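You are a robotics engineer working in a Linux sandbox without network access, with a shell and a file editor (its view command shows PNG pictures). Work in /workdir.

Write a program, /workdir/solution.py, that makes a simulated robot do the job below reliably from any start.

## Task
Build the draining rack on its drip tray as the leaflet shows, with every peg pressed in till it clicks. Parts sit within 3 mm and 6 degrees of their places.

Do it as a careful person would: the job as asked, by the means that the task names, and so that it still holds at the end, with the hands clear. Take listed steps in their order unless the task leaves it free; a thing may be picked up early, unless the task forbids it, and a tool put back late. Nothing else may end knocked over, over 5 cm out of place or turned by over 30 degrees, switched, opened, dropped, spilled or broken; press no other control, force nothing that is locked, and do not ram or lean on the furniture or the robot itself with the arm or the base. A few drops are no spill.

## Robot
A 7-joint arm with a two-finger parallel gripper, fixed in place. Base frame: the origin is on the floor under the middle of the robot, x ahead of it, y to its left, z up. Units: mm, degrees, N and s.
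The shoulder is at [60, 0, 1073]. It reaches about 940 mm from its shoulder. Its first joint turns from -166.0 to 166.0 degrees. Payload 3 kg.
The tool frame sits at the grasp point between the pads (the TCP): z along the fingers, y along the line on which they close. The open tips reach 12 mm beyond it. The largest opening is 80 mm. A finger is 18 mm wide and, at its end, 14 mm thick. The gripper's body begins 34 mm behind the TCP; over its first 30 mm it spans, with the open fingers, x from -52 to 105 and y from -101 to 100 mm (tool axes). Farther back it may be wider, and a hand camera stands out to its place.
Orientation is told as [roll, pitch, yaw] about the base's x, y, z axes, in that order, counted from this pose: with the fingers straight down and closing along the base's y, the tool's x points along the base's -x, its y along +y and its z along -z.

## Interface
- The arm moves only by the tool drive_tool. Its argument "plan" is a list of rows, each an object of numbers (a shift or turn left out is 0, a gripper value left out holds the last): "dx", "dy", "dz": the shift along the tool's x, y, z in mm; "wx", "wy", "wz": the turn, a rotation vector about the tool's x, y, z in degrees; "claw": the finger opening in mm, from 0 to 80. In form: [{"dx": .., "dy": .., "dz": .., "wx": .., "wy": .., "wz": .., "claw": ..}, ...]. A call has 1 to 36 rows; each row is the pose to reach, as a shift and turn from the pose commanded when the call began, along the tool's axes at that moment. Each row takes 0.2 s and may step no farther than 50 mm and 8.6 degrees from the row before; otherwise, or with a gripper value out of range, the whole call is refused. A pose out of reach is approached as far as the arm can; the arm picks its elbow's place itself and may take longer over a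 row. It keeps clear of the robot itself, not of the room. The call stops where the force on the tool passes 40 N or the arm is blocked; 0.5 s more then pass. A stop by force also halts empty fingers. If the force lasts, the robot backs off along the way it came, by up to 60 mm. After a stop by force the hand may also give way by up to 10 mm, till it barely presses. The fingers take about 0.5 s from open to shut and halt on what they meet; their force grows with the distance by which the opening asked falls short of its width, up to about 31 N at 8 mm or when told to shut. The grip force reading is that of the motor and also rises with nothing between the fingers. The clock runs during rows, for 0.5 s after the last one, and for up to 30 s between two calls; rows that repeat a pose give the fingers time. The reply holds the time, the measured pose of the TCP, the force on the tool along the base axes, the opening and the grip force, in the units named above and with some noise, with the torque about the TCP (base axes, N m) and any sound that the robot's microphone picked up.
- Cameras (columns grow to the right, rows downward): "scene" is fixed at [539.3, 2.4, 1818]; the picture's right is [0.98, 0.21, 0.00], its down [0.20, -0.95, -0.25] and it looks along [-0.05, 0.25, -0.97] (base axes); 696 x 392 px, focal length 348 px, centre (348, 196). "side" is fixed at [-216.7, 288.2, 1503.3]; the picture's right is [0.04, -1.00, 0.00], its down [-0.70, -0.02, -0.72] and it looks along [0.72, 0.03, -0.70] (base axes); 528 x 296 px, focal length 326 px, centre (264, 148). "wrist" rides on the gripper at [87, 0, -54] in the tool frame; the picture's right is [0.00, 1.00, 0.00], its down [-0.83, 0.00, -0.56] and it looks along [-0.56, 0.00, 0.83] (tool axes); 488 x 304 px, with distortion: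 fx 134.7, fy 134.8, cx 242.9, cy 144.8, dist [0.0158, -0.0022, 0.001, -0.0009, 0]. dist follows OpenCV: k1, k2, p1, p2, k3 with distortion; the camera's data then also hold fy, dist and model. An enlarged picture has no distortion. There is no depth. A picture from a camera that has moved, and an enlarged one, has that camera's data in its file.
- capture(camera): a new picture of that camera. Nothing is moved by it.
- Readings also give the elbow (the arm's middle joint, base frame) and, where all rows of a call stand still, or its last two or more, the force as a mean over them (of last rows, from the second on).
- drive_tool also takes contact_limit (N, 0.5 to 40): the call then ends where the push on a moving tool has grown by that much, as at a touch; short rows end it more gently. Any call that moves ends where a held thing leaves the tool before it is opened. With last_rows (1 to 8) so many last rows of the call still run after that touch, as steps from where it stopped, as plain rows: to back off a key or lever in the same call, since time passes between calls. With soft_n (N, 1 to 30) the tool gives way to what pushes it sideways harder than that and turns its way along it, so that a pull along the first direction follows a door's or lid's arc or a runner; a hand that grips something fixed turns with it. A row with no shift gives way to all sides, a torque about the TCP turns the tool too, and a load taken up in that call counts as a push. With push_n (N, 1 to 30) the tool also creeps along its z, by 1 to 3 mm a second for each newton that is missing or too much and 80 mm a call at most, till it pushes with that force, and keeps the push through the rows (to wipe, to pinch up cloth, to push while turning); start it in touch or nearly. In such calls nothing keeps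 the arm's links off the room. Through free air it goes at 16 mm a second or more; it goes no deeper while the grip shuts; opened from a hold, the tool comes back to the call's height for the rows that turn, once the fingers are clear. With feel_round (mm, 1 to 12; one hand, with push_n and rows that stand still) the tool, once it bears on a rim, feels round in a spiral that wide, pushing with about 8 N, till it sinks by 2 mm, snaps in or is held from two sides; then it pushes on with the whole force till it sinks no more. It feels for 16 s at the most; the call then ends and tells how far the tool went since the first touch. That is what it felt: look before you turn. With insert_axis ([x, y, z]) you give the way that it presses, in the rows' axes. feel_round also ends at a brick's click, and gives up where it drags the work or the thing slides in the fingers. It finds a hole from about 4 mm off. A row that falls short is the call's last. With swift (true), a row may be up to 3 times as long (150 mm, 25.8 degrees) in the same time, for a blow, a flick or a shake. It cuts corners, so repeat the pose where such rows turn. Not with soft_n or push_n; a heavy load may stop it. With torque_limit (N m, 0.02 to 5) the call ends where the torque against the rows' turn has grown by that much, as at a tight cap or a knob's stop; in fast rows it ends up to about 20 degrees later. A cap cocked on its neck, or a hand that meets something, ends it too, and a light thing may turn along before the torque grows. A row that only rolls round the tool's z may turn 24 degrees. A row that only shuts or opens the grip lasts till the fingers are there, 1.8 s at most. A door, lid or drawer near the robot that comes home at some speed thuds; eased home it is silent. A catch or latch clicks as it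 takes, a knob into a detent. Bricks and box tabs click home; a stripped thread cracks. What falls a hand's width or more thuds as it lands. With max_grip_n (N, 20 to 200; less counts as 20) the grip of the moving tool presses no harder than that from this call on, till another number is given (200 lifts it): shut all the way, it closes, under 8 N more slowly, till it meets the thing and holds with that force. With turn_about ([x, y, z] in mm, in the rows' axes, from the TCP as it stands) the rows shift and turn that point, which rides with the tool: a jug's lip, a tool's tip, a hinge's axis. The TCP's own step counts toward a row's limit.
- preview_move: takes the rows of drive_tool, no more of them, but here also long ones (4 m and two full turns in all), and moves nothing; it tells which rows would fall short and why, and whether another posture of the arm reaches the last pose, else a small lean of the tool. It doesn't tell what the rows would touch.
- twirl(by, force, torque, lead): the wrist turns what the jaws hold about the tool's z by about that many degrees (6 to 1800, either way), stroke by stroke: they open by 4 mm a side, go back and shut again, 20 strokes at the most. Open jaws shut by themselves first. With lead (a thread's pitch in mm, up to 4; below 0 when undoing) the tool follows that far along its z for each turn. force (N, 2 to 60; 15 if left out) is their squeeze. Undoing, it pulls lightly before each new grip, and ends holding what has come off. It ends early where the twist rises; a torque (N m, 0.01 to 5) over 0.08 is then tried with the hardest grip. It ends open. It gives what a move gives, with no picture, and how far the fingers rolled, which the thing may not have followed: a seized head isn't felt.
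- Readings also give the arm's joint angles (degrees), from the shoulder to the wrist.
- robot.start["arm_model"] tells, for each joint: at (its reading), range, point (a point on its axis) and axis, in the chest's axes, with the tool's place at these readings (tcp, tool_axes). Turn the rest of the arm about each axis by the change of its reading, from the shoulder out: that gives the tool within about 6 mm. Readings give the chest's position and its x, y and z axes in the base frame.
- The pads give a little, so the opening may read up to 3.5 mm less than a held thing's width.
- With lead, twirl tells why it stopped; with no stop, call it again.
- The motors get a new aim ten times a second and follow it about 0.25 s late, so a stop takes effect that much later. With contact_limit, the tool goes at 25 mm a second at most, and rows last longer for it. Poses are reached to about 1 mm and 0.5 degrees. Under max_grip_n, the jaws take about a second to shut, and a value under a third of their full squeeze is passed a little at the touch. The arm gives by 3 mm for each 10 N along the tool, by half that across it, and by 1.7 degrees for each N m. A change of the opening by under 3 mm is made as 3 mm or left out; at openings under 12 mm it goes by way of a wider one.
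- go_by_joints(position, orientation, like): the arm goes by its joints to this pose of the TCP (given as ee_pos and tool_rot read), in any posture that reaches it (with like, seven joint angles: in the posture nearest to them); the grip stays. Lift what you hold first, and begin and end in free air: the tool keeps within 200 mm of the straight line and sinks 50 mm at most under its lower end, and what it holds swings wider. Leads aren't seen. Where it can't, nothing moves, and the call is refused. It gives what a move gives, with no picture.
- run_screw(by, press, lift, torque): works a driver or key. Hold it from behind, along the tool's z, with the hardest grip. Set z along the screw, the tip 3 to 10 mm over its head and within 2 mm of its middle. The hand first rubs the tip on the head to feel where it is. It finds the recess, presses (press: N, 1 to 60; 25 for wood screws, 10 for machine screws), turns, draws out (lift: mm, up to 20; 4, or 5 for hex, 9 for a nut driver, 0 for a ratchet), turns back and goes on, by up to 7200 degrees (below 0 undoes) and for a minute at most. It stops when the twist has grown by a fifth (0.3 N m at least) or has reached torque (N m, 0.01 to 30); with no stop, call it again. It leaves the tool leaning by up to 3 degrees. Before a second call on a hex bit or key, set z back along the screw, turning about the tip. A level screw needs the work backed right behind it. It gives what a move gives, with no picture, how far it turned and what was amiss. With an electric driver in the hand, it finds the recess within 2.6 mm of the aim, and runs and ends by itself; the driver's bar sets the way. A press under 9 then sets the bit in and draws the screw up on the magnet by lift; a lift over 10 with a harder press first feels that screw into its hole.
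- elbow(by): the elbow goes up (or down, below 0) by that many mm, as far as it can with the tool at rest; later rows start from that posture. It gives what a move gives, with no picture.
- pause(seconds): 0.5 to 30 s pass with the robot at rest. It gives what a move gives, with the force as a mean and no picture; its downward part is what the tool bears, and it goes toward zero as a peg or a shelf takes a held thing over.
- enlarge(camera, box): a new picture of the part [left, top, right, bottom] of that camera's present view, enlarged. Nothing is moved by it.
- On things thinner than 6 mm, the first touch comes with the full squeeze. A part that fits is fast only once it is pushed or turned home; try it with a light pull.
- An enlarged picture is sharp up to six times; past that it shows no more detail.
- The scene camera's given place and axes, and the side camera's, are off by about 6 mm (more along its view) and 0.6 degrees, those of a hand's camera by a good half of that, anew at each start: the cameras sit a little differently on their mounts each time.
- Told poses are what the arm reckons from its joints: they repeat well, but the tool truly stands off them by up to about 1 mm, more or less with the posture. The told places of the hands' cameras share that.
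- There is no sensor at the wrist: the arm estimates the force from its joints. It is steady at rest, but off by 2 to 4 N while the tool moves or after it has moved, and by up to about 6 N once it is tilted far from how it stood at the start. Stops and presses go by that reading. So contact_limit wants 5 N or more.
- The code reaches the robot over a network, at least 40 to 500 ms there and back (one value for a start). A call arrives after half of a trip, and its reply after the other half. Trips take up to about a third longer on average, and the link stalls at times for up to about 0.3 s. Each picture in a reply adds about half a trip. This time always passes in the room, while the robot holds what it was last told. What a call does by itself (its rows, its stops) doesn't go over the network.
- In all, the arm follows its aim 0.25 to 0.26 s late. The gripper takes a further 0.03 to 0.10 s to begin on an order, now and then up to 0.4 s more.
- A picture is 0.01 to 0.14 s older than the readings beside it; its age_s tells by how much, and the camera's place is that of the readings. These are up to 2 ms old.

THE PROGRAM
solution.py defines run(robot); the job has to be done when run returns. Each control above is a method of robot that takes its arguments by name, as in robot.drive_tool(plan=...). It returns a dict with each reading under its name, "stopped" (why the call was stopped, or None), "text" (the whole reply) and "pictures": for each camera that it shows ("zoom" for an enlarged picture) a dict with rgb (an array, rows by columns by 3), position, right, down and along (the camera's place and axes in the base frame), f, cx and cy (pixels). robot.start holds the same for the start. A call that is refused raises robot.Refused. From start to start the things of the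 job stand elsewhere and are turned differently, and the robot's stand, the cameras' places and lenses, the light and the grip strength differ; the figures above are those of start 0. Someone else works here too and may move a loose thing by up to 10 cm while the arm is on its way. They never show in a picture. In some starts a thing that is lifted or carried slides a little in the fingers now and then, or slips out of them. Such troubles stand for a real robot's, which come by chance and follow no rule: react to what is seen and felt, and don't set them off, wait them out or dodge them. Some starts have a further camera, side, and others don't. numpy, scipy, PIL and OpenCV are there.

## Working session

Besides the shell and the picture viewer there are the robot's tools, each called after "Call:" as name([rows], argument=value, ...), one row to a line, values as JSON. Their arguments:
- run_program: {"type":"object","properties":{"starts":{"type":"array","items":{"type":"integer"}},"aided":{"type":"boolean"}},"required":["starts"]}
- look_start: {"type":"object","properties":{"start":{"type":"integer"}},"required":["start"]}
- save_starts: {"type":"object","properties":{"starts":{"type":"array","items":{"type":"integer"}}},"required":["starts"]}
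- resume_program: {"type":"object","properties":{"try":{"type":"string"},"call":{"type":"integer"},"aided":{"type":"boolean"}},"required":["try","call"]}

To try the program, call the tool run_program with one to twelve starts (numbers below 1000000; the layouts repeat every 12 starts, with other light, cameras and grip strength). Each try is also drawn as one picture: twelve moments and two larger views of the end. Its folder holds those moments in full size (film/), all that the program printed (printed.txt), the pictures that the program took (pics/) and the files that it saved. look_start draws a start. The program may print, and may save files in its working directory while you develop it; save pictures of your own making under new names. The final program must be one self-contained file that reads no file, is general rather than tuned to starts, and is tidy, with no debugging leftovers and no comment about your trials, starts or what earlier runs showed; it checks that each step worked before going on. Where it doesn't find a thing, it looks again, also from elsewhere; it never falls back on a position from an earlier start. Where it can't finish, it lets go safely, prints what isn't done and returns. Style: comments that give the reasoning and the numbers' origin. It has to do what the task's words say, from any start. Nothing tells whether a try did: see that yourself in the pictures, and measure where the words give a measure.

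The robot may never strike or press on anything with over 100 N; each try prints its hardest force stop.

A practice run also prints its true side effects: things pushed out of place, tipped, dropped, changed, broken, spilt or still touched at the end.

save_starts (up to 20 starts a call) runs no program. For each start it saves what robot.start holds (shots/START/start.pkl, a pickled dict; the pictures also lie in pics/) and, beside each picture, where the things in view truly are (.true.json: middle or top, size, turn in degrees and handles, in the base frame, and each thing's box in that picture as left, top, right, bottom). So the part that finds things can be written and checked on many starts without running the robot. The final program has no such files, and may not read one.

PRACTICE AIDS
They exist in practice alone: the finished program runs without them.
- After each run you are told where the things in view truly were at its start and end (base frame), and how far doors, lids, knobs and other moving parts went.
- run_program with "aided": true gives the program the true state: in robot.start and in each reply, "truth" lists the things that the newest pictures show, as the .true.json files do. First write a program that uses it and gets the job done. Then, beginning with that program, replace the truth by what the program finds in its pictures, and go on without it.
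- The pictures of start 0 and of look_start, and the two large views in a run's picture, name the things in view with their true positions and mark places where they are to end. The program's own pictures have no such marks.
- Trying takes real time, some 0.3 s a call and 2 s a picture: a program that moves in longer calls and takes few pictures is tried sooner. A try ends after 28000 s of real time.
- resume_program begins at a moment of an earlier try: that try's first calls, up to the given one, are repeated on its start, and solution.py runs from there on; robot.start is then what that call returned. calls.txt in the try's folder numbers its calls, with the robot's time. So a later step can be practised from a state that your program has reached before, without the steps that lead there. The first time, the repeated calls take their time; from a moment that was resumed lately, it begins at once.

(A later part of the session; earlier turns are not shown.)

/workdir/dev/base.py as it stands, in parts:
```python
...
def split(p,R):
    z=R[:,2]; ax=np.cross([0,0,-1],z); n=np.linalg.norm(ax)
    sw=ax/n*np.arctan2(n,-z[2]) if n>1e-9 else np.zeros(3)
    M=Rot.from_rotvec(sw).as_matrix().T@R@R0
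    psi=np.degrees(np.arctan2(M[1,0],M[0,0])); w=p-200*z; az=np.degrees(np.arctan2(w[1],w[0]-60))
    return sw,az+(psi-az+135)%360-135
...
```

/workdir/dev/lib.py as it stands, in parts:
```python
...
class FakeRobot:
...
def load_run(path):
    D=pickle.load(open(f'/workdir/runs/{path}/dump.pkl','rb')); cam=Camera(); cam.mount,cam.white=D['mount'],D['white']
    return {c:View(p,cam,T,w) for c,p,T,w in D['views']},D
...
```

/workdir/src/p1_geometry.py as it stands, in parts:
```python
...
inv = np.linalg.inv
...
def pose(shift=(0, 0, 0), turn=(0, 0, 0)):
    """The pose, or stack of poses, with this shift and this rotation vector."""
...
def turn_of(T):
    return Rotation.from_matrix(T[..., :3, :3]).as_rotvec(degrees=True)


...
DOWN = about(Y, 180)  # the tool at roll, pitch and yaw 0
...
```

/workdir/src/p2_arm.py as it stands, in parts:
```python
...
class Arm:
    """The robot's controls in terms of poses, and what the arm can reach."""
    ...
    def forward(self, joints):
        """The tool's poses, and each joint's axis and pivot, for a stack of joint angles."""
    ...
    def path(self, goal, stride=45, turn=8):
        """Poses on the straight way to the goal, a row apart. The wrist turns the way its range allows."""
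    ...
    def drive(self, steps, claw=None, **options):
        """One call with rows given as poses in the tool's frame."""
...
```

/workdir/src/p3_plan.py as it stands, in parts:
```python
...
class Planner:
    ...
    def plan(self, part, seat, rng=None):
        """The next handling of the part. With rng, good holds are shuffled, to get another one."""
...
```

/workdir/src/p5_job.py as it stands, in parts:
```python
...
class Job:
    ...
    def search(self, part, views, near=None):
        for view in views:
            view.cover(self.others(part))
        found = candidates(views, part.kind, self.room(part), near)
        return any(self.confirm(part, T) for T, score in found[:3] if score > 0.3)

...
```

```bash
cd /workdir/runs; grep -v "^ *[0-9]* *[0-9]*        " 014_start1205/log.txt | cut -c1-230 | sed -n 1,200p | awk 'NR>14' | head -75
```

```text
 59    95 cands bearer [('0.72', [-215, -36, 5]), ('0.72', [-215, -36, 5]), ('0.72', [-216, -35, 3]), ('0.72', [-215, -36, 5])]
 64   105   see bearer True [-215.7  -35.1    6. ] up[0.0, -0.0, 1.0] s0.86 d0.80 n1149 c0.76 ERR[-0.9 -0.1  0.6] tilt 0/0 v007_bearer
 68   110   see bearer True [  25.3 -146.5    6. ] up[0.0, -0.0, 1.0] s0.95 d0.91 n1568 c0.76 ERR[-0.2 -0.2  0.6] tilt 0/0 v008_bearer
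 69   110 PLAN bearer lean 0>0 grip [-0.  0.  8.] open 44 FINAL [92.  0. 13.] up[0.0, 0.0, 1.0]
 81   127   hold d [ 0.1 -0.1 -0. ] [-0.  -0.2 -0. ] s0.91 d0.89 fits1 n 415 w 19.6 ERR[0.5 0.5 1. ] tilt 0/1 EXP[0.6 0.6 1. ] tilt 0/1 v009_hold
 92   138   see bearer True [93.  -0.1 13. ] up[-0.0, -0.0, 1.0] s0.84 d0.79 n1019 c0.61 ERR[ 0.2 -0.5  0.5] tilt 0/0 v010_bearer
 96   141   see bearer True [-215.4  -35.2    6. ] up[-0.0, 0.0, 1.0] s0.86 d0.82 n1149 c0.76 ERR[-0.8 -0.4  0.6] tilt 0/0 v011_bearer
 97   141 PLAN bearer lean 0>0 grip [-0.  0.  8.] open 44 FINAL [-92.   0.  13.] up[0.0, 0.0, 1.0]
109   154   hold d [-1.  -0.1  0.2] [-0.  -0.5  0. ] s0.90 d0.89 fits1 n 407 w 19.6 ERR[-0.3  0.9  0.3] tilt 1/1 EXP[-1.1  0.3  0.5] tilt 0/1 v012_hold
120   164   see bearer True [-92.4   0.2  13. ] up[-0.0, 0.01, 1.0] s0.85 d0.80 n1015 c0.66 ERR[-0.7  0.8  0.5] tilt 0/0 v013_bearer
124   168   see rail True [-268.6  -58.2    6.1] up[0.0, 0.0, 1.0] s0.95 d0.97 n1366 c0.84 ERR[-0.6 -0.   0.6] tilt 0/0 v014_rail
125   168 PLAN rail lean 0>0 grip [ 0. -0.  8.] open 44 FINAL [-0.  42.5 25. ] up[0.0, 0.0, 1.0]
128   172 TROUBLE ('it is no longer where it was',) [-268.9  -58.2   44.1] up[0.01, -0.0, -1.0] [32.2, 35.6, 40.0, 125.9, -43.1, 33.4, 58.8] ['0.26']
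133   176   see rail False [-257.  -137.5    3. ] up[-0.0, -1.0, -0.0] s0.15 d0.19 n1104 c0.04 ERR[-123.5  -28.3   -2.4] tilt 90/0 v015_rail
137   180 cands rail [('0.81', [-189, -31, 7]), ('0.80', [-189, -31, 7]), ('0.79', [-189, -31, 5]), ('0.78', [-189, -31, 4])]
141   185   see rail True [-190.   -30.1    6. ] up[-0.0, -0.0, 1.0] s0.91 d0.93 n1284 c0.86 ERR[-0.2  0.3  0.6] tilt 0/0 v016_rail
142   185 PLAN rail lean 0>0 grip [ 0. -0.  8.] open 44 FINAL [-0.  42.5 25. ] up[0.0, 0.0, 1.0]
154   200   hold d [-1.7  0.9 -0.7] [ 0.2 -0.2  0.5] s0.94 d0.92 fits1 n 443 w 19.8 ERR[-0.4  0.7  0.7] tilt 0/0 EXP[1.5 0.1 0. ] tilt 0/0 v017_hold
165   213   see rail True [ 0.5 42.2 25. ] up[-0.0, 0.0, 1.0] s0.95 d0.95 n1816 c0.77 ERR[-0.3 -0.2  0.6] tilt 0/0 v018_rail
169   216   see rail True [-395.8  -37.3   -8.9] up[-0.0, 0.0, 1.0] s0.81 d0.85 n1526 c0.61 ERR[-0.8  0.7  0.6] tilt 0/0 v019_rail
170   216 PLAN rail lean 0>0 grip [ 0. -0. 16.] open 44 FINAL [ -0.  -42.5  25. ] up[0.0, 0.0, 1.0]
182   232   hold d [-0.8  0.7 -0.8] [0.1 0.1 0.4] s0.99 d1.00 fits1 n 424 w 19.3 ERR[-0.8 -0.2  0.4] tilt 0/0 EXP[ 0.3 -0.2 -0.4] tilt 0/0 v020_hold
193   245   see rail True [ -0.4 -42.4  25. ] up[0.0, 0.0, 1.0] s0.93 d0.92 n1830 c0.77 ERR[-0.7 -0.5  0.5] tilt 0/0 v021_rail
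197   249   see plate peg True [ 280.8 -124.9   32.9] up[0.0, 0.0, 1.0] s0.85 d0.83 n257 c0.61 ERR[ 0.8 -0.6  0.5] tilt 0/0 v022_platepeg
198   249 PLAN plate peg lean 0>0 grip [ 0.  0. 30.] open 36 FINAL [-62.5  41.7  63. ] up[0.0, 0.0, 1.0]
211   264   hold d [0.2 0.1 0.5] [-0.1  0.  -0. ] s0.97 d0.94 fits1 n 130 w 11.3 ERR[0.2 0.1 0.5] tilt 0/0 EXP[0.4 0.1 1. ] tilt 0/0 v023_hold
228   279   see plate peg True [-62.5  42.2  63. ] up[0.0, 0.0, 1.0] s0.94 d0.93 n225 c0.51 ERR[0.1 0.3 0.5] tilt 0/0 v024_platepeg
232   284   see plate peg True [ 330.8 -125.2   33. ] up[0.0, 0.0, 1.0] s0.84 d0.82 n259 c0.63 ERR[ 0.1 -0.1  0.5] tilt 0/0 v025_platepeg
233   284 PLAN plate peg lean 0>0 grip [ 0.  0. 30.] open 36 FINAL [-20.5  42.1  63. ] up[0.0, 0.0, 1.0]
247   301   hold d [-0.2  0.1  0.3] [-0.1 -0.1 -0. ] s0.89 d0.81 fits1 n 127 w 11.0 ERR[-0.6  0.3  0.4] tilt 0/0 EXP[-0.6  0.1  0.7] tilt 0/0 v026_hold
262   316   see plate peg True [-20.9  43.1  63. ] up[0.0, -0.0, 1.0] s0.95 d0.94 n226 c0.50 ERR[ 0.2  0.5 -0.4] tilt 0/1 v027_platepeg
266   319   see plate peg True [280.8 -69.8  33. ] up[0.0, -0.0, 1.0] s0.85 d0.83 n256 c0.60 ERR[ 0.8 -0.6  0.6] tilt 0/0 v028_platepeg
267   319 PLAN plate peg lean 0>0 grip [ 0.  0. 30.] open 36 FINAL [21.5 42.4 63. ] up[0.0, 0.0, 1.0]
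281   334   hold d [1.4 0.2 9.2] [-0.   2.6 -0. ] s0.87 d0.84 fits61 n 128 w 10.3 ERR[-0.7 -0.3  5.4] tilt 3/1 EXP[ 0.4  0.6 14.5] tilt 0/1 v029_hold
372   414 TROUBLE ('its hole was not found',) [ 25.1  42.2 122. ] up[-0.05, -0.01, -1.0] [-5.0, 28.1, 47.4, 124.5, -34.3, 37.8, 20.7] ['0.59']
377   421   hold d [-3.3  0.4  9.3] [-0.1  0.5  0. ] s0.82 d0.84 fits61 n 133 w 10.3 ERR[ 3.7  4.  -2.5] tilt 0/3 EXP[1.3 1.1 6.6] tilt 0/3 v030_hold
381   425 TROUBLE ('the arm did not get there',) [-223.8    4.5   89.3] up[-0.05, -0.0, -1.0] [23.5, 33.9, 44.3, 121.6, -41.9, 37.5, 51.8] ['0.56']
389   432   see plate peg True [-225.     5.6   40.4] up[-0.0, 0.0, 1.0] s0.79 d0.79 n264 c0.51 ERR[ 0.3  1.3 -3.1] tilt 0/1 v031_platepeg
390   432 PLAN plate peg lean 0>0 grip [ 0.  0. 30.] open 36 FINAL [21.5 42.4 63. ] up[0.0, 0.0, 1.0]
404   448   hold d [-1.  -0.5 -5.1] [-0.1 -8.  -0. ] s0.93 d0.92 fits61 n 134 w 11.0 ERR[1.6 2.5 2.7] tilt 8/0 EXP[ 0.6  2.1 -2.4] tilt 0/0 v032_hold
455   493   see plate peg False [21.5 43.2 63. ] up[0.0, -0.0, 1.0] s0.40 d0.38 n226 c0.27 ERR[ 1.2  2.6 -6.4] tilt 0/13 v033_platepeg
459   497   see plate peg False [21.9 41.2 63. ] up[-0.0, 0.0, 1.0] s0.50 d0.46 n209 c0.32 ERR[ 0.2  0.9 -6.4] tilt 0/13 v034_platepeg
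463   502   see plate peg False [22.7 41.1 65.4] up[0.03, 0.01, 1.0] s0.52 d0.54 n212 c0.31 ERR[ 0.6  0.3 -4.1] tilt 2/13 v035_platepeg
463   502 TROUBLE ('it is not seen in its place',) [-33.5  42.6 191.8] up[-0.01, -0.0, -1.0] [5.3, 17.2, 44.7, 122.2, -17.4, 46.6, 77.4] ['0.52']
467   506   see plate peg True [22.2 39.7 69.3] up[0.01, -0.22, 0.98] s0.86 d0.79 n314 c0.45 ERR[-0.7 -0.3 -0.1] tilt 13/13 v036_platepeg
468   506 PLAN plate peg lean 1>10 grip [ 0.  0. 30.] open 36 FINAL [21.5 42.4 63. ] up[0.0, 0.0, 1.0]
490   526   see plate peg False [21.6 43.  63. ] up[0.0, 0.0, 1.0] s0.32 d0.35 n225 c0.14 ERR[12.2  1.4 -6.4] tilt 0/4 v037_platepeg
494   530   see plate peg False [21.  42.9 63. ] up[0.0, 0.0, 1.0] s0.38 d0.33 n209 c0.11 ERR[11.7  1.7 -6.4] tilt 0/4 v038_platepeg
498   535   see plate peg False [21.3 43.  63. ] up[0.0, -0.0, 1.0] s0.22 d0.24 n209 c0.13 ERR[12.   1.7 -6.4] tilt 0/4 v039_platepeg
498   535 TROUBLE ('it is not seen in its place',) [-34.1  43.4 192.1] up[-0.0, -0.0, -1.0] [3.0, 18.1, 47.1, 121.9, -18.2, 47.1, 78.3] ['0.25']
502   539   see plate peg True [13.8 33.5 68.9] up[0.06, -0.01, 1.0] s0.83 d0.76 n266 c0.44 ERR[-0.   0.2 -0.5] tilt 4/4 v040_platepeg
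503   539 PLAN plate peg lean 14>10 grip [-0. -0. 30.] open 36 FINAL [21.5 42.4 63. ] up[0.0, 0.0, 1.0]
517   554   hold d [-5.3 -0.4  1. ] [ 0.2 -3.9  0. ] s0.94 d0.94 fits61 n 123 w 11.3 ERR[ 2.9  4.1 -1.5] tilt 4/0 EXP[-0.9  0.7  0.4] tilt 0/0 v041_hold
536   572   see plate peg False [21.7 41.4 62.6] up[-0.04, -0.08, 1.0] s0.48 d0.43 n271 c0.29 ERR[ 0.1  1.2 -8.8] tilt 5/11 v042_platepeg
540   575   see plate peg False [22.4 40.8 63. ] up[-0.0, 0.0, 1.0] s0.43 d0.44 n209 c0.23 ERR[ 0.2  0.3 -8.4] tilt 0/11 v043_platepeg
544   581   see plate peg False [23.  40.6 66.4] up[0.04, 0.0, 1.0] s0.52 d0.54 n214 c0.28 ERR[ 0.5 -0.3 -5.1] tilt 2/11 v044_platepeg
544   581 TROUBLE ('it is not seen in its place',) [ 75.7  40.4 192.1] up[0.01, -0.0, -1.0] [-3.1, 16.9, 41.8, 121.6, -15.1, 47.0, 64.6] ['0.52']
548   585   see plate peg False [28.7 51.4 40. ] up[0.0, -0.0, 1.0] s0.47 d0.47 n159 c0.28 ERR[ 12.1   3.4 -31.4] tilt 0/11 v045_platepeg
552   588 cands plate peg [('0.21', [-13, 133, 7]), ('0.20', [-9, 120, 12])]
564   600 cands plate peg [('0.32', [23, 42, 72]), ('0.22', [-4, 248, 23]), ('0.21', [-11, 120, 14]), ('0.20', [-17, 137, 9])]
572   612   see plate peg True [22.  39.3 69.8] up[-0.01, -0.19, 0.98] s0.84 d0.80 n550 c0.46 ERR[-1.2 -0.5 -1.6] tilt 11/11 v046_platepeg
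573   612 PLAN plate peg lean 9>0 grip [ 0.  0. 30.] open 36 FINAL [21.5 42.4 63. ] up[0.0, 0.0, 1.0]
595   636   see plate peg False [19.5 43.6 61.8] up[0.04, -0.0, 1.0] s0.48 d0.47 n220 c0.29 ERR[ 4.2  1.3 -9.6] tilt 2/11 v047_platepeg
599   639   see plate peg False [21.2 40.9 63. ] up[0.0, 0.0, 1.0] s0.35 d0.37 n209 c0.25 ERR[ 3.4 -1.8 -8.4] tilt 0/11 v048_platepeg
603   645   see plate peg True [18.5 41.4 69.8] up[-0.0, -0.12, 0.99] s0.72 d0.75 n273 c0.46 ERR[ 1.9  0.5 -1.6] tilt 7/11 v049_platepeg
603   645 TROUBLE ('it is not seen in its place',) [-32.7  44.6 192.1] up[0.0, 0.0, -1.0] [-61.8, -42.6, 103.2, 118.8, 49.4, 60.7, 33.0] ['0.72']
607   649   see plate peg True [17.3 39.9 69.3] up[-0.02, -0.19, 0.98] s0.83 d0.75 n287 c0.38 ERR[-0.   0.3 -2.1] tilt 11/11 v050_platepeg
608   649 PLAN plate peg lean 1>10 grip [ 0.  0. 35.] open 36 FINAL [21.5 42.4 63. ] up[0.0, 0.0, 1.0]
629   671   see plate peg False [21.  42.6 63. ] up[0.0, -0.0, 1.0] s0.37 d0.37 n225 c0.20 ERR[10.5 -3.4 -8.4] tilt 0/10 v051_platepeg
633   675   see plate peg False [21.6 42.6 63. ] up[-0.0, -0.0, 1.0] s0.33 d0.34 n210 c0.14 ERR[10.9 -3.8 -8.4] tilt 0/10 v052_platepeg
637   680   see plate peg False [21.9 42.  63. ] up[-0.0, 0.0, 1.0] s0.25 d0.23 n209 c0.21 ERR[10.7 -4.5 -8.4] tilt 0/10 v053_platepeg
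637   680 TROUBLE ('it is not seen in its place',) [ 75.3  41.1 192.3] up[0.01, -0.0, -1.0] [-73.3, -41.4, 104.1, 118.6, 47.8, 60.3, 23.0] ['0.31']
637   680 TROUBLE ('a plate peg could not be fitted',) [ 75.3  41.1 192.3] up[0.01, -0.0, -1.0] [-73.3, -41.4, 104.1, 118.6, 47.8, 60.3, 23.0] ['0.31']
638   682 END real 552 s, cpu 94 s
```

```bash
cd /workdir; cat > dev/odd.py <<'E'
import sys,re,glob
for d in sorted(sum([glob.glob('/workdir/runs/'+a) for a in sys.argv[1:]],[])):
    print('==',d.split('/')[-1]); plan=''
    for l in open(d+'/log.txt'):
        l=l.rstrip(); l=re.sub(r' +',' ',l)
        if 'PLAN' in l: plan=l
        show='TROUBLE' in l or 'Traceback' in l or 'thud' in l or 'left the tool' in l or 'END' in l
        if ' hold d' in l:
            m=re.search(r'EXP\[(.*?)\] tilt (\d+)/(\d+)',l)
            e=re.search(r'ERR\[(.*?)\]',l)
            show='fits1 ' not in l or (m and (max(abs(float(x)) for x in m[1].split())>2.2 or abs(int(m[2])-int(m[3]))>1))
            if show: l=l+'  <'+' '.join(plan.split()[3:8])+'>'
        if show: print(re.sub(r"up\[.*",'',l)[:110] if 'TROUBLE' in l else l[:210])
E
python3 dev/odd.py '014_start24*'
```

```text
== 014_start2402
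489 616 hold d [-1.2 -0.6 0.4] [ 0.1 -0.9 -0. ] s0.95 d0.92 fits61 n 101 w 10.9 ERR[ 0.7 -1.6 -0.3] tilt 1/0 EXP[-0.7 -2.1 -0.4] tilt 0/0 v041_hold  <plate peg lean 20>20 grip>
582 735 hold d [ 0.4 -0.2 0.1] [-0.1 -0.2 -0.9] s0.81 d0.84 fits61 n 136 w 13.2 ERR[ 1.2 -1.2 -0.4] tilt 0/0 EXP[ 1.5 -0.9 -0.3] tilt 0/0 v049_hold  <divider lean 0>0 grip [-0.>
670 836 END real 603 s, cpu 85 s
== 014_start2403
160 245 hold d [-0.2 -0.7 0.9] [ 0. 0.7 -0.3] s0.73 d0.65 fits61 n 387 w 19.5 ERR[-0. 1.6 -0.4] tilt 90/90 EXP[ 0.1 0.5 -0.1] tilt 90/90 v017_hold  <rail lean 30>60 grip [>
297 423 TROUBLE ('the arm did not get there',) [ 19.9 43.5 114.2] 
529 694 TROUBLE ('the arm did not get there',) [ 63.2 -42.6 113.1] 
651 854 TROUBLE ('the arm did not get there',) [276.8 90.1 139.4] 
671 877 hold d [1.9 0.2 1.8] [ 0.1 -1.2 -0. ] s0.98 d0.97 fits61 n 181 w 16.1 ERR[-0.6 -0.1 -1.3] tilt 1/0 EXP[0.9 0.5 0.8] tilt 0/0 v059_hold  <tall peg lean 10>10 grip>
700 911 TROUBLE ('it is not seen in its place',) [ 96.4 -43.2 220.7] 
764 983 END real 664 s, cpu 96 s
== 014_start2404
 71 134 hold d [ 0.6 -0.9 -0.1] [-0.2 -0.4 -0.9] s0.70 d0.77 fits1 n 441 w 19.6 ERR[-0.9 1.4 -0.1] tilt 1/0 EXP[-1.1 2.5 -0.2] tilt 0/0 v008_hold  <bearer lean 0>0 grip [-0.>
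121 199 TROUBLE ('it is no longer where it was',) [-270.2 -15.5 43.6] 
252 374 hold d [ 3.1 -0. 11.4] [-0.1 -1. 0. ] s0.78 d0.70 fits61 n 135 w 10.4 ERR[-1.2 -1.7 8.3] tilt 1/1 EXP[ 0.9 0.6 19.7] tilt 0/1 v025_hold  <plate peg lean 0>0 grip>
343 475 ['contact_limit'] z 873.8 F [-0.1, -1.1, 1.1] w 0.0 ['stopped in row 2: the held thing left the tool; the commanded pose is now the measured one']
343 476 TROUBLE ('it slipped out of the fingers',) [-25. 47.7 122.3] 
504 674 [] z 882.0 F [-0.8, -0.9, -1.7] w 0.0 ['stopped in row 6: the held thing left the tool; the commanded pose is now the measured one']
504 675 TROUBLE ('it slipped out of the fingers',) [174.2 -25.9 130.5] 
538 729 hold d [-1.2 0.7 0.5] [ 0. -1.6 0.2] s0.97 d0.94 fits1 n 182 w 10.6 ERR[ 1.2 0.4 -1.3] tilt 2/180 EXP[ 0.4 0.4 -0. ] tilt 0/180 v041_hold  <plate peg lean 15>75 grip>
699 919 TROUBLE ('no way to take it',) [437.2 -35. 221.2] 
704 924 TROUBLE ('no way to take it',) [352.1 32.2 220.6] 
709 930 TROUBLE ('no way to take it',) [436.8 -35.1 221.2] 
714 935 TROUBLE ('no way to take it',) [351.5 31.6 221.4] 
850 1118 END real 752 s, cpu 101 s
== 014_start2406
190 286 [] z 874.5 F [0.0, 0.2, -1.1] w 0.0 ['stopped in row 9: the held thing left the tool; the commanded pose is now the measured one']
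190 289 TROUBLE ('it slipped out of the fingers',) [ 50. -13. 123.4] 
220 336 hold d [-6.3 0.1 -1.6] [ 0. -7.1 -0.2] s0.92 d0.89 fits61 n 158 w 10.8 ERR[-1.8 -2. -1. ] tilt 83/98 EXP[ 2.6 2.5 -2.5] tilt 90/98 v022_hold  <plate peg lean 37>0 grip>
220 336 TROUBLE ('it has slid too far in the fingers',) [-225.2 -79.4 28. ] 
220 336 TROUBLE ('there is no place to put it down',) [-225.2 -79.4 28. ] 
244 374 hold d [-0.4 -0.5 -0.2] [-0.1 -0.3 -0.4] s0.87 d0.87 fits1 n 139 w 10.8 ERR[-0.5 -0.1 -0. ] tilt 0/179 EXP[-0.6 0.5 0.3] tilt 0/179 v024_hold  <plate peg lean 15>75 grip>
279 417 TROUBLE ('it did not click',) [-59.1 46. 105.1] 
305 445 TROUBLE ('it did not click',) [-62.3 42.2 105.5] 
350 496 hold d [ 1.5 0.5 11.9] [ 0. -1.6 -0. ] s0.92 d0.90 fits61 n 129 w 10.8 ERR[-1.6 -1.8 -0.2] tilt 1/0 EXP[-0.1 -1. 11.7] tilt 0/0 v030_hold  <plate peg lean 0>0 grip>
747 956 END real 651 s, cpu 93 s
== 014_start2407
127 193 hold d [-1. 0.3 1.8] [ 0.1 -0.9 0.3] s0.94 d0.85 fits1 n 407 w 19.6 ERR[-0.2 0.8 1.6] tilt 1/0 EXP[0.7 0.3 3.4] tilt 0/0 v014_hold  <rail lean 0>0 grip [>
156 230 hold d [-0.2 0.3 -0.6] [ 0.1 -1. 0.2] s0.99 d0.99 fits1 n 393 w 19.6 ERR[-0.3 0.1 -0.5] tilt 1/2 EXP[ 0.1 0.2 -1.1] tilt 0/2 v017_hold  <rail lean 3>0 grip [>
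278 352 TROUBLE ('its hole was not found',) [-57.7 42.7 113.2] 
282 357 hold d [ 0.6 -0.2 0. ] [-0. 0.5 0. ] s0.91 d0.82 fits1 n 129 w 11.2 ERR[-0.5 0. -0.5] tilt 1/3 EXP[-0.3 0.6 -0.5] tilt 0/3 v021_hold  <plate peg lean 0>0 grip>
442 517 TROUBLE ('its hole was not found',) [-16.1 43.3 113. ] 
447 524 hold d [ 4. 0.2 -1.6] [-0. 6.6 0. ] s1.00 d0.99 fits61 n 132 w 11.0 ERR[-0.8 -0.1 -0. ] tilt 7/8 EXP[ 2.1 2.6 -1.7] tilt 0/8 v027_hold  <plate peg lean 0>0 grip>
510 588 TROUBLE ('the arm did not get there',) [281.3 -70.5 92.3] 
678 765 hold d [-0.6 0.5 0.4] [ 0. -2.7 -0. ] s0.91 d0.92 fits61 n 142 w 11.0 ERR[-0.3 -0.7 -0.3] tilt 3/0 EXP[-0.2 -1.7 -0.1] tilt 0/0 v045_hold  <plate peg lean 20>20 grip>
711 800 TROUBLE ('it is not seen in its place',) [-34.3 -41.3 192.3] 
821 922 hold d [-1.9 0.6 1.5] [-0.2 0.4 -2.3] s0.93 d0.95 fits61 n 135 w 12.8 ERR[ 1.2 0.4 -0.9] tilt 1/0 EXP[ 0.3 -1.3 0.6] tilt 0/0 v058_hold  <divider lean 0>0 grip [-0.>
907 1013 END real 699 s, cpu 97 s
== 014_start2409
100 174 hold d [-1.2 0.3 0.8] [ 0.1 -0.5 0.3] s0.91 d0.90 fits1 n 396 w 19.8 ERR[0.9 0.4 1.9] tilt 1/3 EXP[ 0.3 -0.7 2.8] tilt 0/3 v011_hold  <bearer lean 0>0 grip [20.>
220 331 [] z 840.1 F [-0.5, -0.1, -1.5] w 0.0 ['stopped in row 3: the held thing left the tool; the commanded pose is now the measured one']
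220 333 TROUBLE ('it slipped out of the fingers',) [ 328.5 -125.6 88.3] 
477 628 hold d [ 2.6 -0.4 0.4] [-0. 12.2 0. ] s0.88 d0.84 fits61 n 121 w 10.6 ERR[-3. -2.3 13.3] tilt 12/0 EXP[-1.1 -0.7 14.1] tilt 0/0 v042_hold  <plate peg lean 10>10 grip>
498 652 TROUBLE ('it did not click',) [ 61.1 -46. 99.6] 
539 704 TROUBLE ('it was not found',) [ -9.6 158.2 187.7] 
575 751 TROUBLE ('it was not found',) [ -9.1 157.6 187.1] 
623 814 TROUBLE ('it was not found',) [ -8.3 158.9 186. ] 
663 865 TROUBLE ('it was not found',) [ -9.3 158.5 186.6] 
703 921 TROUBLE ('it was not found',) [-526.1 34.3 181.2] 
703 921 TROUBLE ('a plate peg could not be fitted',) [-526.1 34.3 181.2] 
704 925 END real 620 s, cpu 118 s
== 014_start2411
600 704 END real 520 s, cpu 79 s
```

```bash
cd /workdir/runs; L(){ awk -v a=$2 -v b=$3 '$1>=a && $1<=b' 014_start$1/log.txt | sed 's/  */ /g' | cut -c1-190; }; L 2407 160 330 | awk 'NR<22 || !/TOUCH/'; echo; L 2403 270 300
```

```text
160 232 ['contact_limit'] z 783.5 F [-1.6, -0.8, 0.3] w 19.6 ['TOUCH']
167 243 see rail True [ -0.2 -41.8 25. ] up[-0.0, 0.0, 1.0] s0.94 d0.95 n1806 c0.80 ERR[-0.2 0.6 -0.2] tilt 0/0 v018_rail
171 247 see plate peg True [ 280.3 -125.2 32.9] up[-0.0, 0.0, 1.0] s0.88 d0.85 n253 c0.64 ERR[-1.1 0.1 -0.2] tilt 0/0 v019_platepeg
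172 247 PLAN plate peg lean 0>0 grip [ 0. 0. 30.] open 36 FINAL [-62.5 42.3 63. ] up[0.0, 0.0, 1.0]
185 264 hold d [0.3 0.5 0.6] [-0. -0.1 -0. ] s0.90 d0.83 fits1 n 122 w 11.2 ERR[-0.7 -0.5 -0.4] tilt 0/0 EXP[-0.2 -0.7 0.2] tilt 0/0 v020_hold
192 270 ['contact_limit'] z 858.3 F [-1.4, 0.0, 0.1] w 11.2 ['TOUCH']
197 274 ['contact_limit'] z 858.4 F [-1.9, -0.2, 1.5] w 11.2 ['TOUCH']
202 279 ['contact_limit'] z 860.0 F [-1.2, -0.9, 2.6] w 11.2 ['TOUCH']
207 284 ['contact_limit'] z 858.6 F [-0.5, -2.3, 0.2] w 11.2 ['TOUCH']
212 289 ['contact_limit'] z 859.7 F [-1.2, -1.5, 1.8] w 11.2 ['TOUCH']
217 293 ['contact_limit'] z 859.7 F [-1.1, -0.3, 1.8] w 11.2 ['TOUCH']
221 297 ['contact_limit'] z 859.7 F [-1.1, -0.9, 2.1] w 11.2 ['TOUCH']
225 301 ['contact_limit'] z 860.1 F [-2.1, -0.6, 1.3] w 11.2 ['TOUCH']
230 306 ['contact_limit'] z 859.8 F [-1.2, -1.4, 1.2] w 11.2 ['TOUCH']
235 310 ['contact_limit'] z 858.8 F [-1.0, -1.2, 2.2] w 11.2 ['TOUCH']
240 315 ['contact_limit'] z 859.8 F [-1.5, -2.0, 2.2] w 11.2 ['TOUCH']
244 319 ['contact_limit'] z 859.8 F [-2.1, -1.7, 2.9] w 11.2 ['TOUCH']
249 324 ['contact_limit'] z 860.0 F [-2.7, -0.8, 1.5] w 11.2 ['TOUCH']
254 328 ['contact_limit'] z 860.0 F [-1.9, -0.3, 1.6] w 11.2 ['TOUCH']
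257 331 ['contact_limit'] z 859.9 F [-1.3, -0.6, 2.3] w 11.2 ['TOUCH']
262 336 ['contact_limit'] z 859.7 F [-1.6, -1.3, 2.6] w 11.2 ['TOUCH']
278 352 TROUBLE ('its hole was not found',) [-57.7 42.7 113.2] up[-0.0, 0.0, -1.0] [19.3, 32.8, 32.9, 111.3, -25.4, 43.0, 21.8] ['0.90']
282 357 hold d [ 0.6 -0.2 0. ] [-0. 0.5 0. ] s0.91 d0.82 fits1 n 129 w 11.2 ERR[-0.5 0. -0.5] tilt 1/3 EXP[-0.3 0.6 -0.5] tilt 0/3 v021_hold
293 369 see plate peg True [-224.3 -36.7 33. ] up[0.0, 0.0, 1.0] s0.98 d0.98 n253 c0.70 ERR[-0.9 -0.2 -0.1] tilt 0/0 v022_platepeg
294 369 PLAN plate peg lean 0>0 grip [ 0. 0. 30.] open 36 FINAL [-62.5 42.3 63. ] up[0.0, 0.0, 1.0]
307 384 hold d [0.2 0. 0.3] [-0. 0. -0.] s0.87 d0.77 fits1 n 124 w 11.0 ERR[-0.8 -0.7 -0.1] tilt 0/0 EXP[-0.7 -0.6 0.2] tilt 0/0 v023_hold
316 392 [] z 849.5 F [-3.2, -2.7, 9.3] w 11.0 []
317 392 [] z 848.5 F [-4.3, -2.2, 13.5] w 11.0 []
318 393 [] z 844.3 F [-2.3, -1.6, 10.3] w 11.0 ['heard: snap']
319 394 [] z 844.3 F [-1.6, 0.6, 6.4] w 11.0 []
326 402 see plate peg True [-62.7 42.3 62.9] up[-0.0, 0.0, 1.0] s0.97 d0.96 n220 c0.57 ERR[-0.8 -0.8 -0.2] tilt 0/0 v024_platepeg
330 407 see plate peg True [ 330.1 -125.3 33. ] up[0.0, 0.0, 1.0] s0.87 d0.84 n254 c0.64 ERR[-0.9 -0.2 -0.2] tilt 0/0 v025_platepeg

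271 395 see plate peg True [-21.2 43.2 63. ] up[0.0, -0.0, 1.0] s0.97 d0.96 n227 c0.59 ERR[ 0.7 0.4 -1.1] tilt 0/1 v026_platepeg
275 399 see plate peg True [279.3 -71.2 32.9] up[-0.0, 0.0, 1.0] s0.87 d0.85 n261 c0.63 ERR[ 0.2 0.4 -1.1] tilt 0/0 v027_platepeg
276 399 PLAN plate peg lean 0>0 grip [ 0. 0. 30.] open 36 FINAL [20.5 42.8 63. ] up[0.0, 0.0, 1.0]
290 416 hold d [ 0.3 -0.1 1. ] [-0. -0.1 -0. ] s0.91 d0.85 fits1 n 131 w 11.2 ERR[-0. -0.5 -2. ] tilt 0/0 EXP[ 0.1 -0.2 -1. ] tilt 0/0 v028_hold
297 423 TROUBLE ('the arm did not get there',) [ 19.9 43.5 114.2] up[0.0, -0.01, -1.0] [30.4, 44.9, 16.9, 84.5, -15.3, 53.0, 7.0] ['0.91']
```

```bash
cd /workdir/runs; sed -n 285,298p 014_start2403/calls.txt | cut -c1-330; L(){ awk -v a=$2 -v b=$3 '$1>=a && $1<=b' 014_start$1/log.txt | sed 's/  */ /g' | cut -c1-190; }; L 2404 340 385
```

```text
285 409.9 s drive_tool
286 411.2 s drive_tool
287 412.4 s drive_tool
288 415.2 s drive_tool
289 416.1 s drive_tool
290 416.3 s enlarge
291 417.5 s drive_tool
292 418.5 s drive_tool
293 419.4 s drive_tool
294 420.3 s drive_tool
295 421.2 s drive_tool
296 422.4 s drive_tool
297 423.3 s drive_tool
298 425.3 s drive_tool
343 475 ['contact_limit'] z 873.8 F [-0.1, -1.1, 1.1] w 0.0 ['stopped in row 2: the held thing left the tool; the commanded pose is now the measured one']
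343 476 TROUBLE ('it slipped out of the fingers',) [-25. 47.7 122.3] up[0.01, -0.0, -1.0] [33.4, 35.9, 6.2, 96.8, -5.2, 48.3, -3.3] ['0.57']
348 480 see plate peg True [-23.6 44.6 68.7] up[0.08, -0.07, 0.99] s0.98 d0.97 n227 c0.60 ERR[ 1. 0.9 -0.8] tilt 6/6 v026_platepeg
349 480 PLAN plate peg lean 6>0 grip [ 0. 0. 30.] open 36 FINAL [-20.9 42.4 63. ] up[0.0, 0.0, 1.0]
359 494 [] z 849.8 F [-1.7, -0.9, 10.6] w 11.2 []
360 494 [] z 849.5 F [-2.8, -2.2, 15.5] w 11.2 []
361 496 [] z 849.4 F [-3.2, -2.8, 19.0] w 11.2 []
362 496 [] z 849.2 F [-3.7, -2.8, 24.2] w 11.2 []
363 497 [] z 848.4 F [-4.1, -3.2, 28.0] w 11.2 []
364 498 [] z 848.4 F [-1.1, -0.8, 13.6] w 11.2 []
371 509 see plate peg False [-22.1 43.1 63. ] up[0.0, 0.0, 1.0] s0.57 d0.58 n222 c0.31 ERR[-0. -1.1 -6.5] tilt 0/5 v027_platepeg
375 514 see plate peg True [-22. 44.1 61.8] up[0.05, -0.05, 1.0] s0.76 d0.73 n217 c0.43 ERR[ 0.8 -0.5 -7.7] tilt 4/5 v028_platepeg
379 519 see plate peg True [279.8 -70.1 33. ] up[0.0, 0.0, 1.0] s0.87 d0.85 n259 c0.63 ERR[-0. 0.1 -0.5] tilt 0/0 v029_platepeg
380 519 PLAN plate peg lean 0>0 grip [-0. -0. 30.] open 36 FINAL [21.1 42.6 63. ] up[0.0, 0.0, 1.0]
```

```bash
cd /workdir/dev; cat > t4.py <<'E'
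from lib import *
for run,n,a,b in (('014_start2403',3,286,298),('014_start2403',3,520,530),('014_start2403',3,643,652),('014_start2407',7,503,511),('014_start2407',7,184,204)):
    V,D=load_run(run); arm=Arm(FakeRobot(n)); print(run)
    for c in range(a,b):
        q=D['joints'][c-1]
        if q is None: print(c,'pic'); continue
        T=inv(D['tray'])@arm.forward(np.array([q]))[0][0]; print(c,T[:3,3],turn_of(T@DOWN),q)
E
python3 t4.py; ls ../runs/014_start2403 | head -5; head -c 600 ../runs/014_start2403/calls.txt
```

```text
014_start2403
286 [278.55 -71.47  87.12] [-0.1   0.04 65.09] [11.2, 37.7, 10.1, 100.6, -9.2, 42.6, 5.8]
287 [278.99 -70.83 130.6 ] [ 0.    0.04 64.98] [10.7, 33.4, 10.8, 100.6, -8.1, 46.8, 5.2]
288 [ 20.64  41.31 130.15] [ 0.2  -0.26 89.76] [29.7, 42.9, 17.5, 85.7, -14.8, 53.4, 6.7]
289 [ 18.86  43.38 125.29] [ 0.26 -0.24 90.35] [29.9, 43.7, 17.5, 85.1, -15.0, 53.2, 6.3]
290 pic
291 [ 20.88  42.73 114.83] [-0.31 -0.13 89.71] [30.2, 44.7, 17.0, 84.8, -15.3, 52.9, 7.0]
292 [ 19.    43.55 114.11] [-0.23  0.41 89.85] [30.2, 45.1, 17.2, 84.2, -15.0, 53.4, 6.7]
293 [ 20.94  42.59 114.17] [ 0.15 -0.14 89.75] [30.0, 44.6, 17.1, 85.2, -15.1, 52.3, 6.8]
294 [ 20.71  42.3  113.58] [ 0.16 -0.13 89.77] [30.0, 44.6, 17.1, 85.3, -15.1, 52.2, 6.8]
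295 [ 20.23  43.76 113.44] [-0.28  0.38 89.76] [30.2, 45.2, 17.1, 84.1, -15.0, 53.4, 6.7]
296 [ 21.34  42.97 113.92] [ 0.18 -0.15 90.26] [29.9, 44.7, 17.2, 85.1, -15.2, 52.3, 6.3]
297 [ 19.93  43.6  114.3 ] [-0.36 -0.15 89.78] [30.4, 44.9, 16.9, 84.5, -15.3, 53.0, 7.0]
014_start2403
520 [329.31  39.03  63.29] [ 14.43 -16.66  79.17] [9.6, 54.6, 12.7, 81.4, -7.5, 25.7, -13.7]
521 [329.97  38.39  87.11] [ 14.34 -16.47  79.16] [9.2, 51.9, 13.1, 82.4, -7.2, 27.6, -13.7]
522 [330.6   38.22 132.53] [ 14.37 -16.57  79.03] [8.6, 47.2, 13.8, 83.6, -6.6, 31.0, -13.6]
523 [ 62.91 -42.31 133.85] [ 15.64 -15.95  88.79] [24.9, 24.8, 13.4, 123.1, -12.1, 13.0, 2.5]
524 [ 61.27 -41.4  125.25] [ 15.59 -15.41  88.55] [25.2, 26.0, 13.2, 122.6, -12.2, 12.7, 2.9]
525 pic
526 [ 62.51 -42.47 113.12] [ 15.6  -15.47  88.51] [25.8, 27.4, 12.3, 122.6, -12.8, 11.2, 3.3]
527 [ 62.18 -42.19 112.25] [ 15.52 -15.78  88.66] [26.3, 27.5, 11.8, 122.6, -13.2, 10.9, 3.6]
528 [ 60.49 -42.01 113.44] [ 15.59 -15.35  88.59] [25.9, 27.4, 12.4, 122.5, -12.8, 11.4, 3.4]
529 [ 63.12 -42.96 112.99] [ 15.47 -15.92  88.52] [26.4, 27.3, 11.6, 122.8, -13.3, 10.8, 3.8]
014_start2403
643 pic
644 [279.26  89.64 166.28] [ 4.61 -9.61 54.51] [23.9, 55.0, 3.0, 59.0, -6.6, 56.4, 18.8]
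645 [275.62  89.76 148.78] [ 4.8  -9.46 54.71] [24.0, 55.9, 3.1, 60.0, -6.6, 54.5, 18.9]
646 pic
647 [276.55  89.58 139.13] [ 4.72 -9.53 54.76] [24.0, 56.7, 3.0, 60.0, -6.7, 53.7, 18.9]
648 [277.47  88.76 140.47] [ 4.65 -9.   55.25] [23.7, 56.8, 3.3, 59.5, -6.5, 54.5, 18.1]
649 [276.5   89.2  137.93] [ 5.03 -9.37 54.88] [23.8, 56.6, 3.2, 60.4, -6.5, 53.3, 18.6]
650 [277.89  88.67 140.33] [ 5.   -9.39 54.87] [23.7, 56.4, 3.2, 60.4, -6.5, 53.5, 18.5]
651 [277.44  89.54 139.1 ] [ 4.34 -8.73 54.42] [23.9, 57.5, 3.1, 58.3, -6.4, 55.4, 18.9]
014_start2407
503 [281.14 -70.82 164.81] [-0.18 -0.32 61.06] [0.8, 16.6, 15.5, 122.0, -7.0, 42.0, 4.9]
504 [280.09 -69.43  97.92] [ 0.06  0.26 61.09] [2.1, 24.5, 13.8, 122.0, -9.7, 34.7, 6.7]
505 pic
506 [280.73 -71.07  92.65] [ 0.07  0.26 61.09] [2.1, 25.0, 13.6, 122.2, -9.9, 34.0, 6.7]
507 [281.21 -70.38  93.29] [ 0.12  0.17 61.08] [2.1, 25.0, 13.6, 122.1, -9.9, 34.0, 6.7]
508 [279.59 -70.51  92.35] [-0.38 -0.03 61.2 ] [2.6, 25.0, 13.3, 122.2, -10.6, 34.0, 7.4]
509 [279.33 -68.84  94.35] [ 0.46 -0.24 61.2 ] [2.2, 24.8, 13.7, 122.4, -9.9, 33.4, 6.8]
510 [281.89 -70.32  92.65] [-0.22 -0.04 61.12] [2.4, 25.1, 13.3, 122.0, -10.4, 34.0, 7.1]
014_start2407
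184 [-61.81  43.37 125.37] [ 0.01 -0.09 90.19] [17.6, 32.3, 35.5, 111.0, -26.2, 44.8, 22.8]
185 pic
186 [-62.2   42.26 113.04] [-0.   -0.06 90.09] [17.1, 33.9, 35.9, 111.1, -28.2, 43.9, 24.2]
187 [-61.55  43.65 114.54] [-0.32 -0.31 90.62] [17.3, 33.9, 35.8, 110.7, -28.4, 44.4, 23.8]
188 [-61.77  42.21 112.77] [-0.18  0.45 90.09] [17.0, 34.1, 36.0, 110.8, -27.8, 44.4, 23.8]
189 [-61.88  42.36 114.12] [-0.01 -0.11 90.67] [17.0, 33.8, 36.0, 111.1, -28.2, 44.0, 23.6]
190 [-61.4   42.53 112.86] [ 0.07 -0.05 90.03] [17.1, 33.9, 35.8, 111.1, -28.1, 43.8, 24.1]
191 [-61.72  43.48 114.29] [-0.69  0.19 90.1 ] [17.4, 34.1, 35.8, 110.3, -28.0, 45.1, 24.0]
192 [-61.14  43.69 106.4 ] [-0.71  0.2  90.15] [17.9, 34.9, 35.1, 110.2, -28.5, 44.4, 24.2]
193 [-62.18  42.86 113.45] [-0.7   0.28 90.58] [17.5, 34.1, 35.7, 110.4, -27.9, 45.0, 23.5]
194 [-62.79  44.73 112.93] [ 0.07  0.08 90.13] [17.5, 34.2, 35.6, 110.5, -27.9, 44.1, 23.9]
195 [-62.65  44.9  113.26] [ 0.1   0.02 90.58] [17.4, 34.2, 35.7, 110.5, -28.0, 44.1, 23.5]
196 [-61.68  44.14 112.98] [-0.43  0.23 90.11] [17.6, 34.2, 35.5, 110.3, -27.8, 44.7, 23.8]
197 [-62.01  44.32 106.93] [-0.35  0.13 90.26] [18.0, 34.8, 35.0, 110.3, -28.3, 44.0, 24.0]
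198 [-62.12  44.17 113.2 ] [-0.3   0.17 90.19] [17.7, 34.1, 35.4, 110.4, -27.7, 44.5, 23.7]
199 [-62.21  40.29 113.86] [-0.35  0.15 90.27] [17.4, 33.5, 35.6, 111.3, -27.6, 44.2, 23.7]
200 [-62.46  41.12 114.79] [-0.09 -0.43 90.64] [17.5, 33.3, 35.5, 111.5, -28.0, 43.7, 23.7]
201 [-61.85  40.55 112.92] [ 0.23  0.39 90.1 ] [17.1, 33.6, 35.7, 111.5, -27.3, 43.6, 23.5]
202 [-61.86  40.45 107.88] [ 0.23  0.36 90.26] [17.4, 34.1, 35.3, 111.5, -27.7, 43.1, 23.6]
203 [-60.61  40.87 113.48] [ 0.2   0.27 90.12] [17.1, 33.5, 35.6, 111.5, -27.3, 43.6, 23.4]
calls.txt
dump.pkl
film
film.png
log.txt
1 0.1 s enlarge
2 2.6 s drive_tool
3 2.9 s enlarge
4 4.4 s enlarge
5 6.2 s drive_tool
6 6.4 s enlarge
7 10.2 s drive_tool
8 10.4 s enlarge
9 13.5 s drive_tool
10 16.2 s drive_tool
11 16.4 s enlarge
12 20.0 s drive_tool
13 20.2 s enlarge
14 21.8 s drive_tool
15 22.0 s enlarge
16 23.6 s drive_tool
17 23.8 s enlarge
18 27.2 s drive_tool
19 27.4 s enlarge
20 29.1 s drive_tool
21 29.4 s enlarge
22 31.1 s drive_tool
23 31.3 s enlarge
24 33.0 s drive_tool
25 33.2 s enlarge
26 35.8 s drive_tool
27 36.0 s enlarge
28 37.9 s drive_tool
29 38.1 s enlarge
30 43.3 s drive_tool
31 43.5 s enlarge
32 45.0 s dr
```

```bash
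cd /workdir; cat src/p1_geometry.py src/p2_arm.py > solution.py; cat >> solution.py <<'E'

def run(robot):
    np.set_printoptions(precision=2, suppress=True, linewidth=200)
    arm = Arm(robot); f = open('log.txt', 'w')
    cmd = [arm.pose.copy()]
    def d(steps, tag, **k):
        arm.drive(steps, **k); cmd[0] = cmd[0] @ steps[-1]
        e = (arm.pose - cmd[0])[:3, 3]; tip = ((arm.pose - cmd[0]) @ (0, 0, 60, 1))[:3]
        print(tag, 'err', e, 'rot', turn_of(arm.pose @ inv(cmd[0])), 'tip', tip, arm.state['joint angles'], arm.state['wrist_force'], file=f)
    goal = pose((520, 480, 960), 45 * Z) @ DOWN
    d(list(inv(arm.pose) @ arm.path(goal)), 'arrive')
    for i in range(3): d([pose()], 'still')
    d([pose()] * 10, 'still10')
    for i in range(8): d([pose(0.3 * X)], 'x+.3')
    for i in range(8): d([pose(-0.3 * X)], 'x-.3')
    for i in range(4):
        d([pose(5 * Z), pose(10 * Z)], 'down'); d([pose(-10 * Z)], 'up')
    for i in range(6): d([pose(2 * Z)], 'dn2')
    for i in range(6): d([pose(0.3 * Y + Z)], 'y+.3,dn1')
    for i in range(6): d([pose(-0.3 * Y + Z)], 'y-.3,dn1')
    for i in range(3):
        d([pose(-20 * Z)], 'up'); d([pose(k * Z) for k in range(2, 21, 2)], 'slowdown')
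    for i in range(3):
        d([pose(-20 * Z)], 'up'); d([pose(k * Z) for k in range(5, 21, 5)], 'limit', contact_limit=8)
E
```

```text
(no output)
```

Call:
run_program(starts=[2403], aided=true)

```text
start 2403: the program ran to its end; ended at 66 s after 59 calls; force stops 0; side effects: none; picture: runs/015_start2403/film.png
truly, at the start (base frame, mm): short bearer middle [396.0, 566.0, 758.0], turned 45.0 degrees; short bearer middle [357.0, 605.0, 758.0], turned 45.0 degrees; peg rail middle [322.0, 702.0, 758.0], turned 30.0 degrees; peg rail middle [358.0, 450.0, 758.0], turned 133.0 degrees; cutlery pot middle [568.0, 213.0, 790.0], turned -15.0 degrees; cutlery divider middle [783.0, 176.0, 799.0], turned -87.0 degrees; plate peg middle [643.0, 191.0, 785.0], turned -45.0 degrees; plate peg middle [682.0, 230.0, 785.0], turned -45.0 degrees; plate peg middle [721.0, 269.0, 785.0], turned -45.0 degrees; plate peg middle [760.0, 308.0, 785.0], turned -45.0 degrees; plate peg middle [679.0, 156.0, 785.0], turned -45.0 degrees; plate peg middle [718.0, 194.0, 785.0], turned -45.0 degrees; plate peg middle [757.0, 233.0, 785.0], turned -45.0 degrees; plate peg middle [796.0, 272.0, 785.0], turned -45.0 degrees; tall glass peg middle [799.0, 346.0, 810.0], turned -45.0 degrees; tall glass peg middle [834.0, 311.0, 810.0], turned -45.0 degrees
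truly, at the end (base frame, mm): short bearer middle [396.0, 566.0, 758.0], turned 45.0 degrees; short bearer middle [357.0, 605.0, 758.0], turned 45.0 degrees; peg rail middle [322.0, 702.0, 758.0], turned 30.0 degrees; peg rail middle [358.0, 450.0, 758.0], turned 133.0 degrees; cutlery pot middle [568.0, 213.0, 790.0], turned -15.0 degrees; cutlery divider middle [783.0, 176.0, 799.0], turned -87.0 degrees; plate peg middle [643.0, 191.0, 785.0], turned -45.0 degrees; plate peg middle [682.0, 230.0, 785.0], turned -45.0 degrees; plate peg middle [721.0, 269.0, 785.0], turned -45.0 degrees; plate peg middle [760.0, 308.0, 785.0], turned -45.0 degrees; plate peg middle [679.0, 156.0, 785.0], turned -45.0 degrees; plate peg middle [718.0, 194.0, 785.0], turned -45.0 degrees; plate peg middle [757.0, 233.0, 785.0], turned -45.0 degrees; plate peg middle [796.0, 272.0, 785.0], turned -45.0 degrees; tall glass peg middle [799.0, 346.0, 810.0], turned -45.0 degrees; tall glass peg middle [834.0, 311.0, 810.0], turned -45.0 degrees
```

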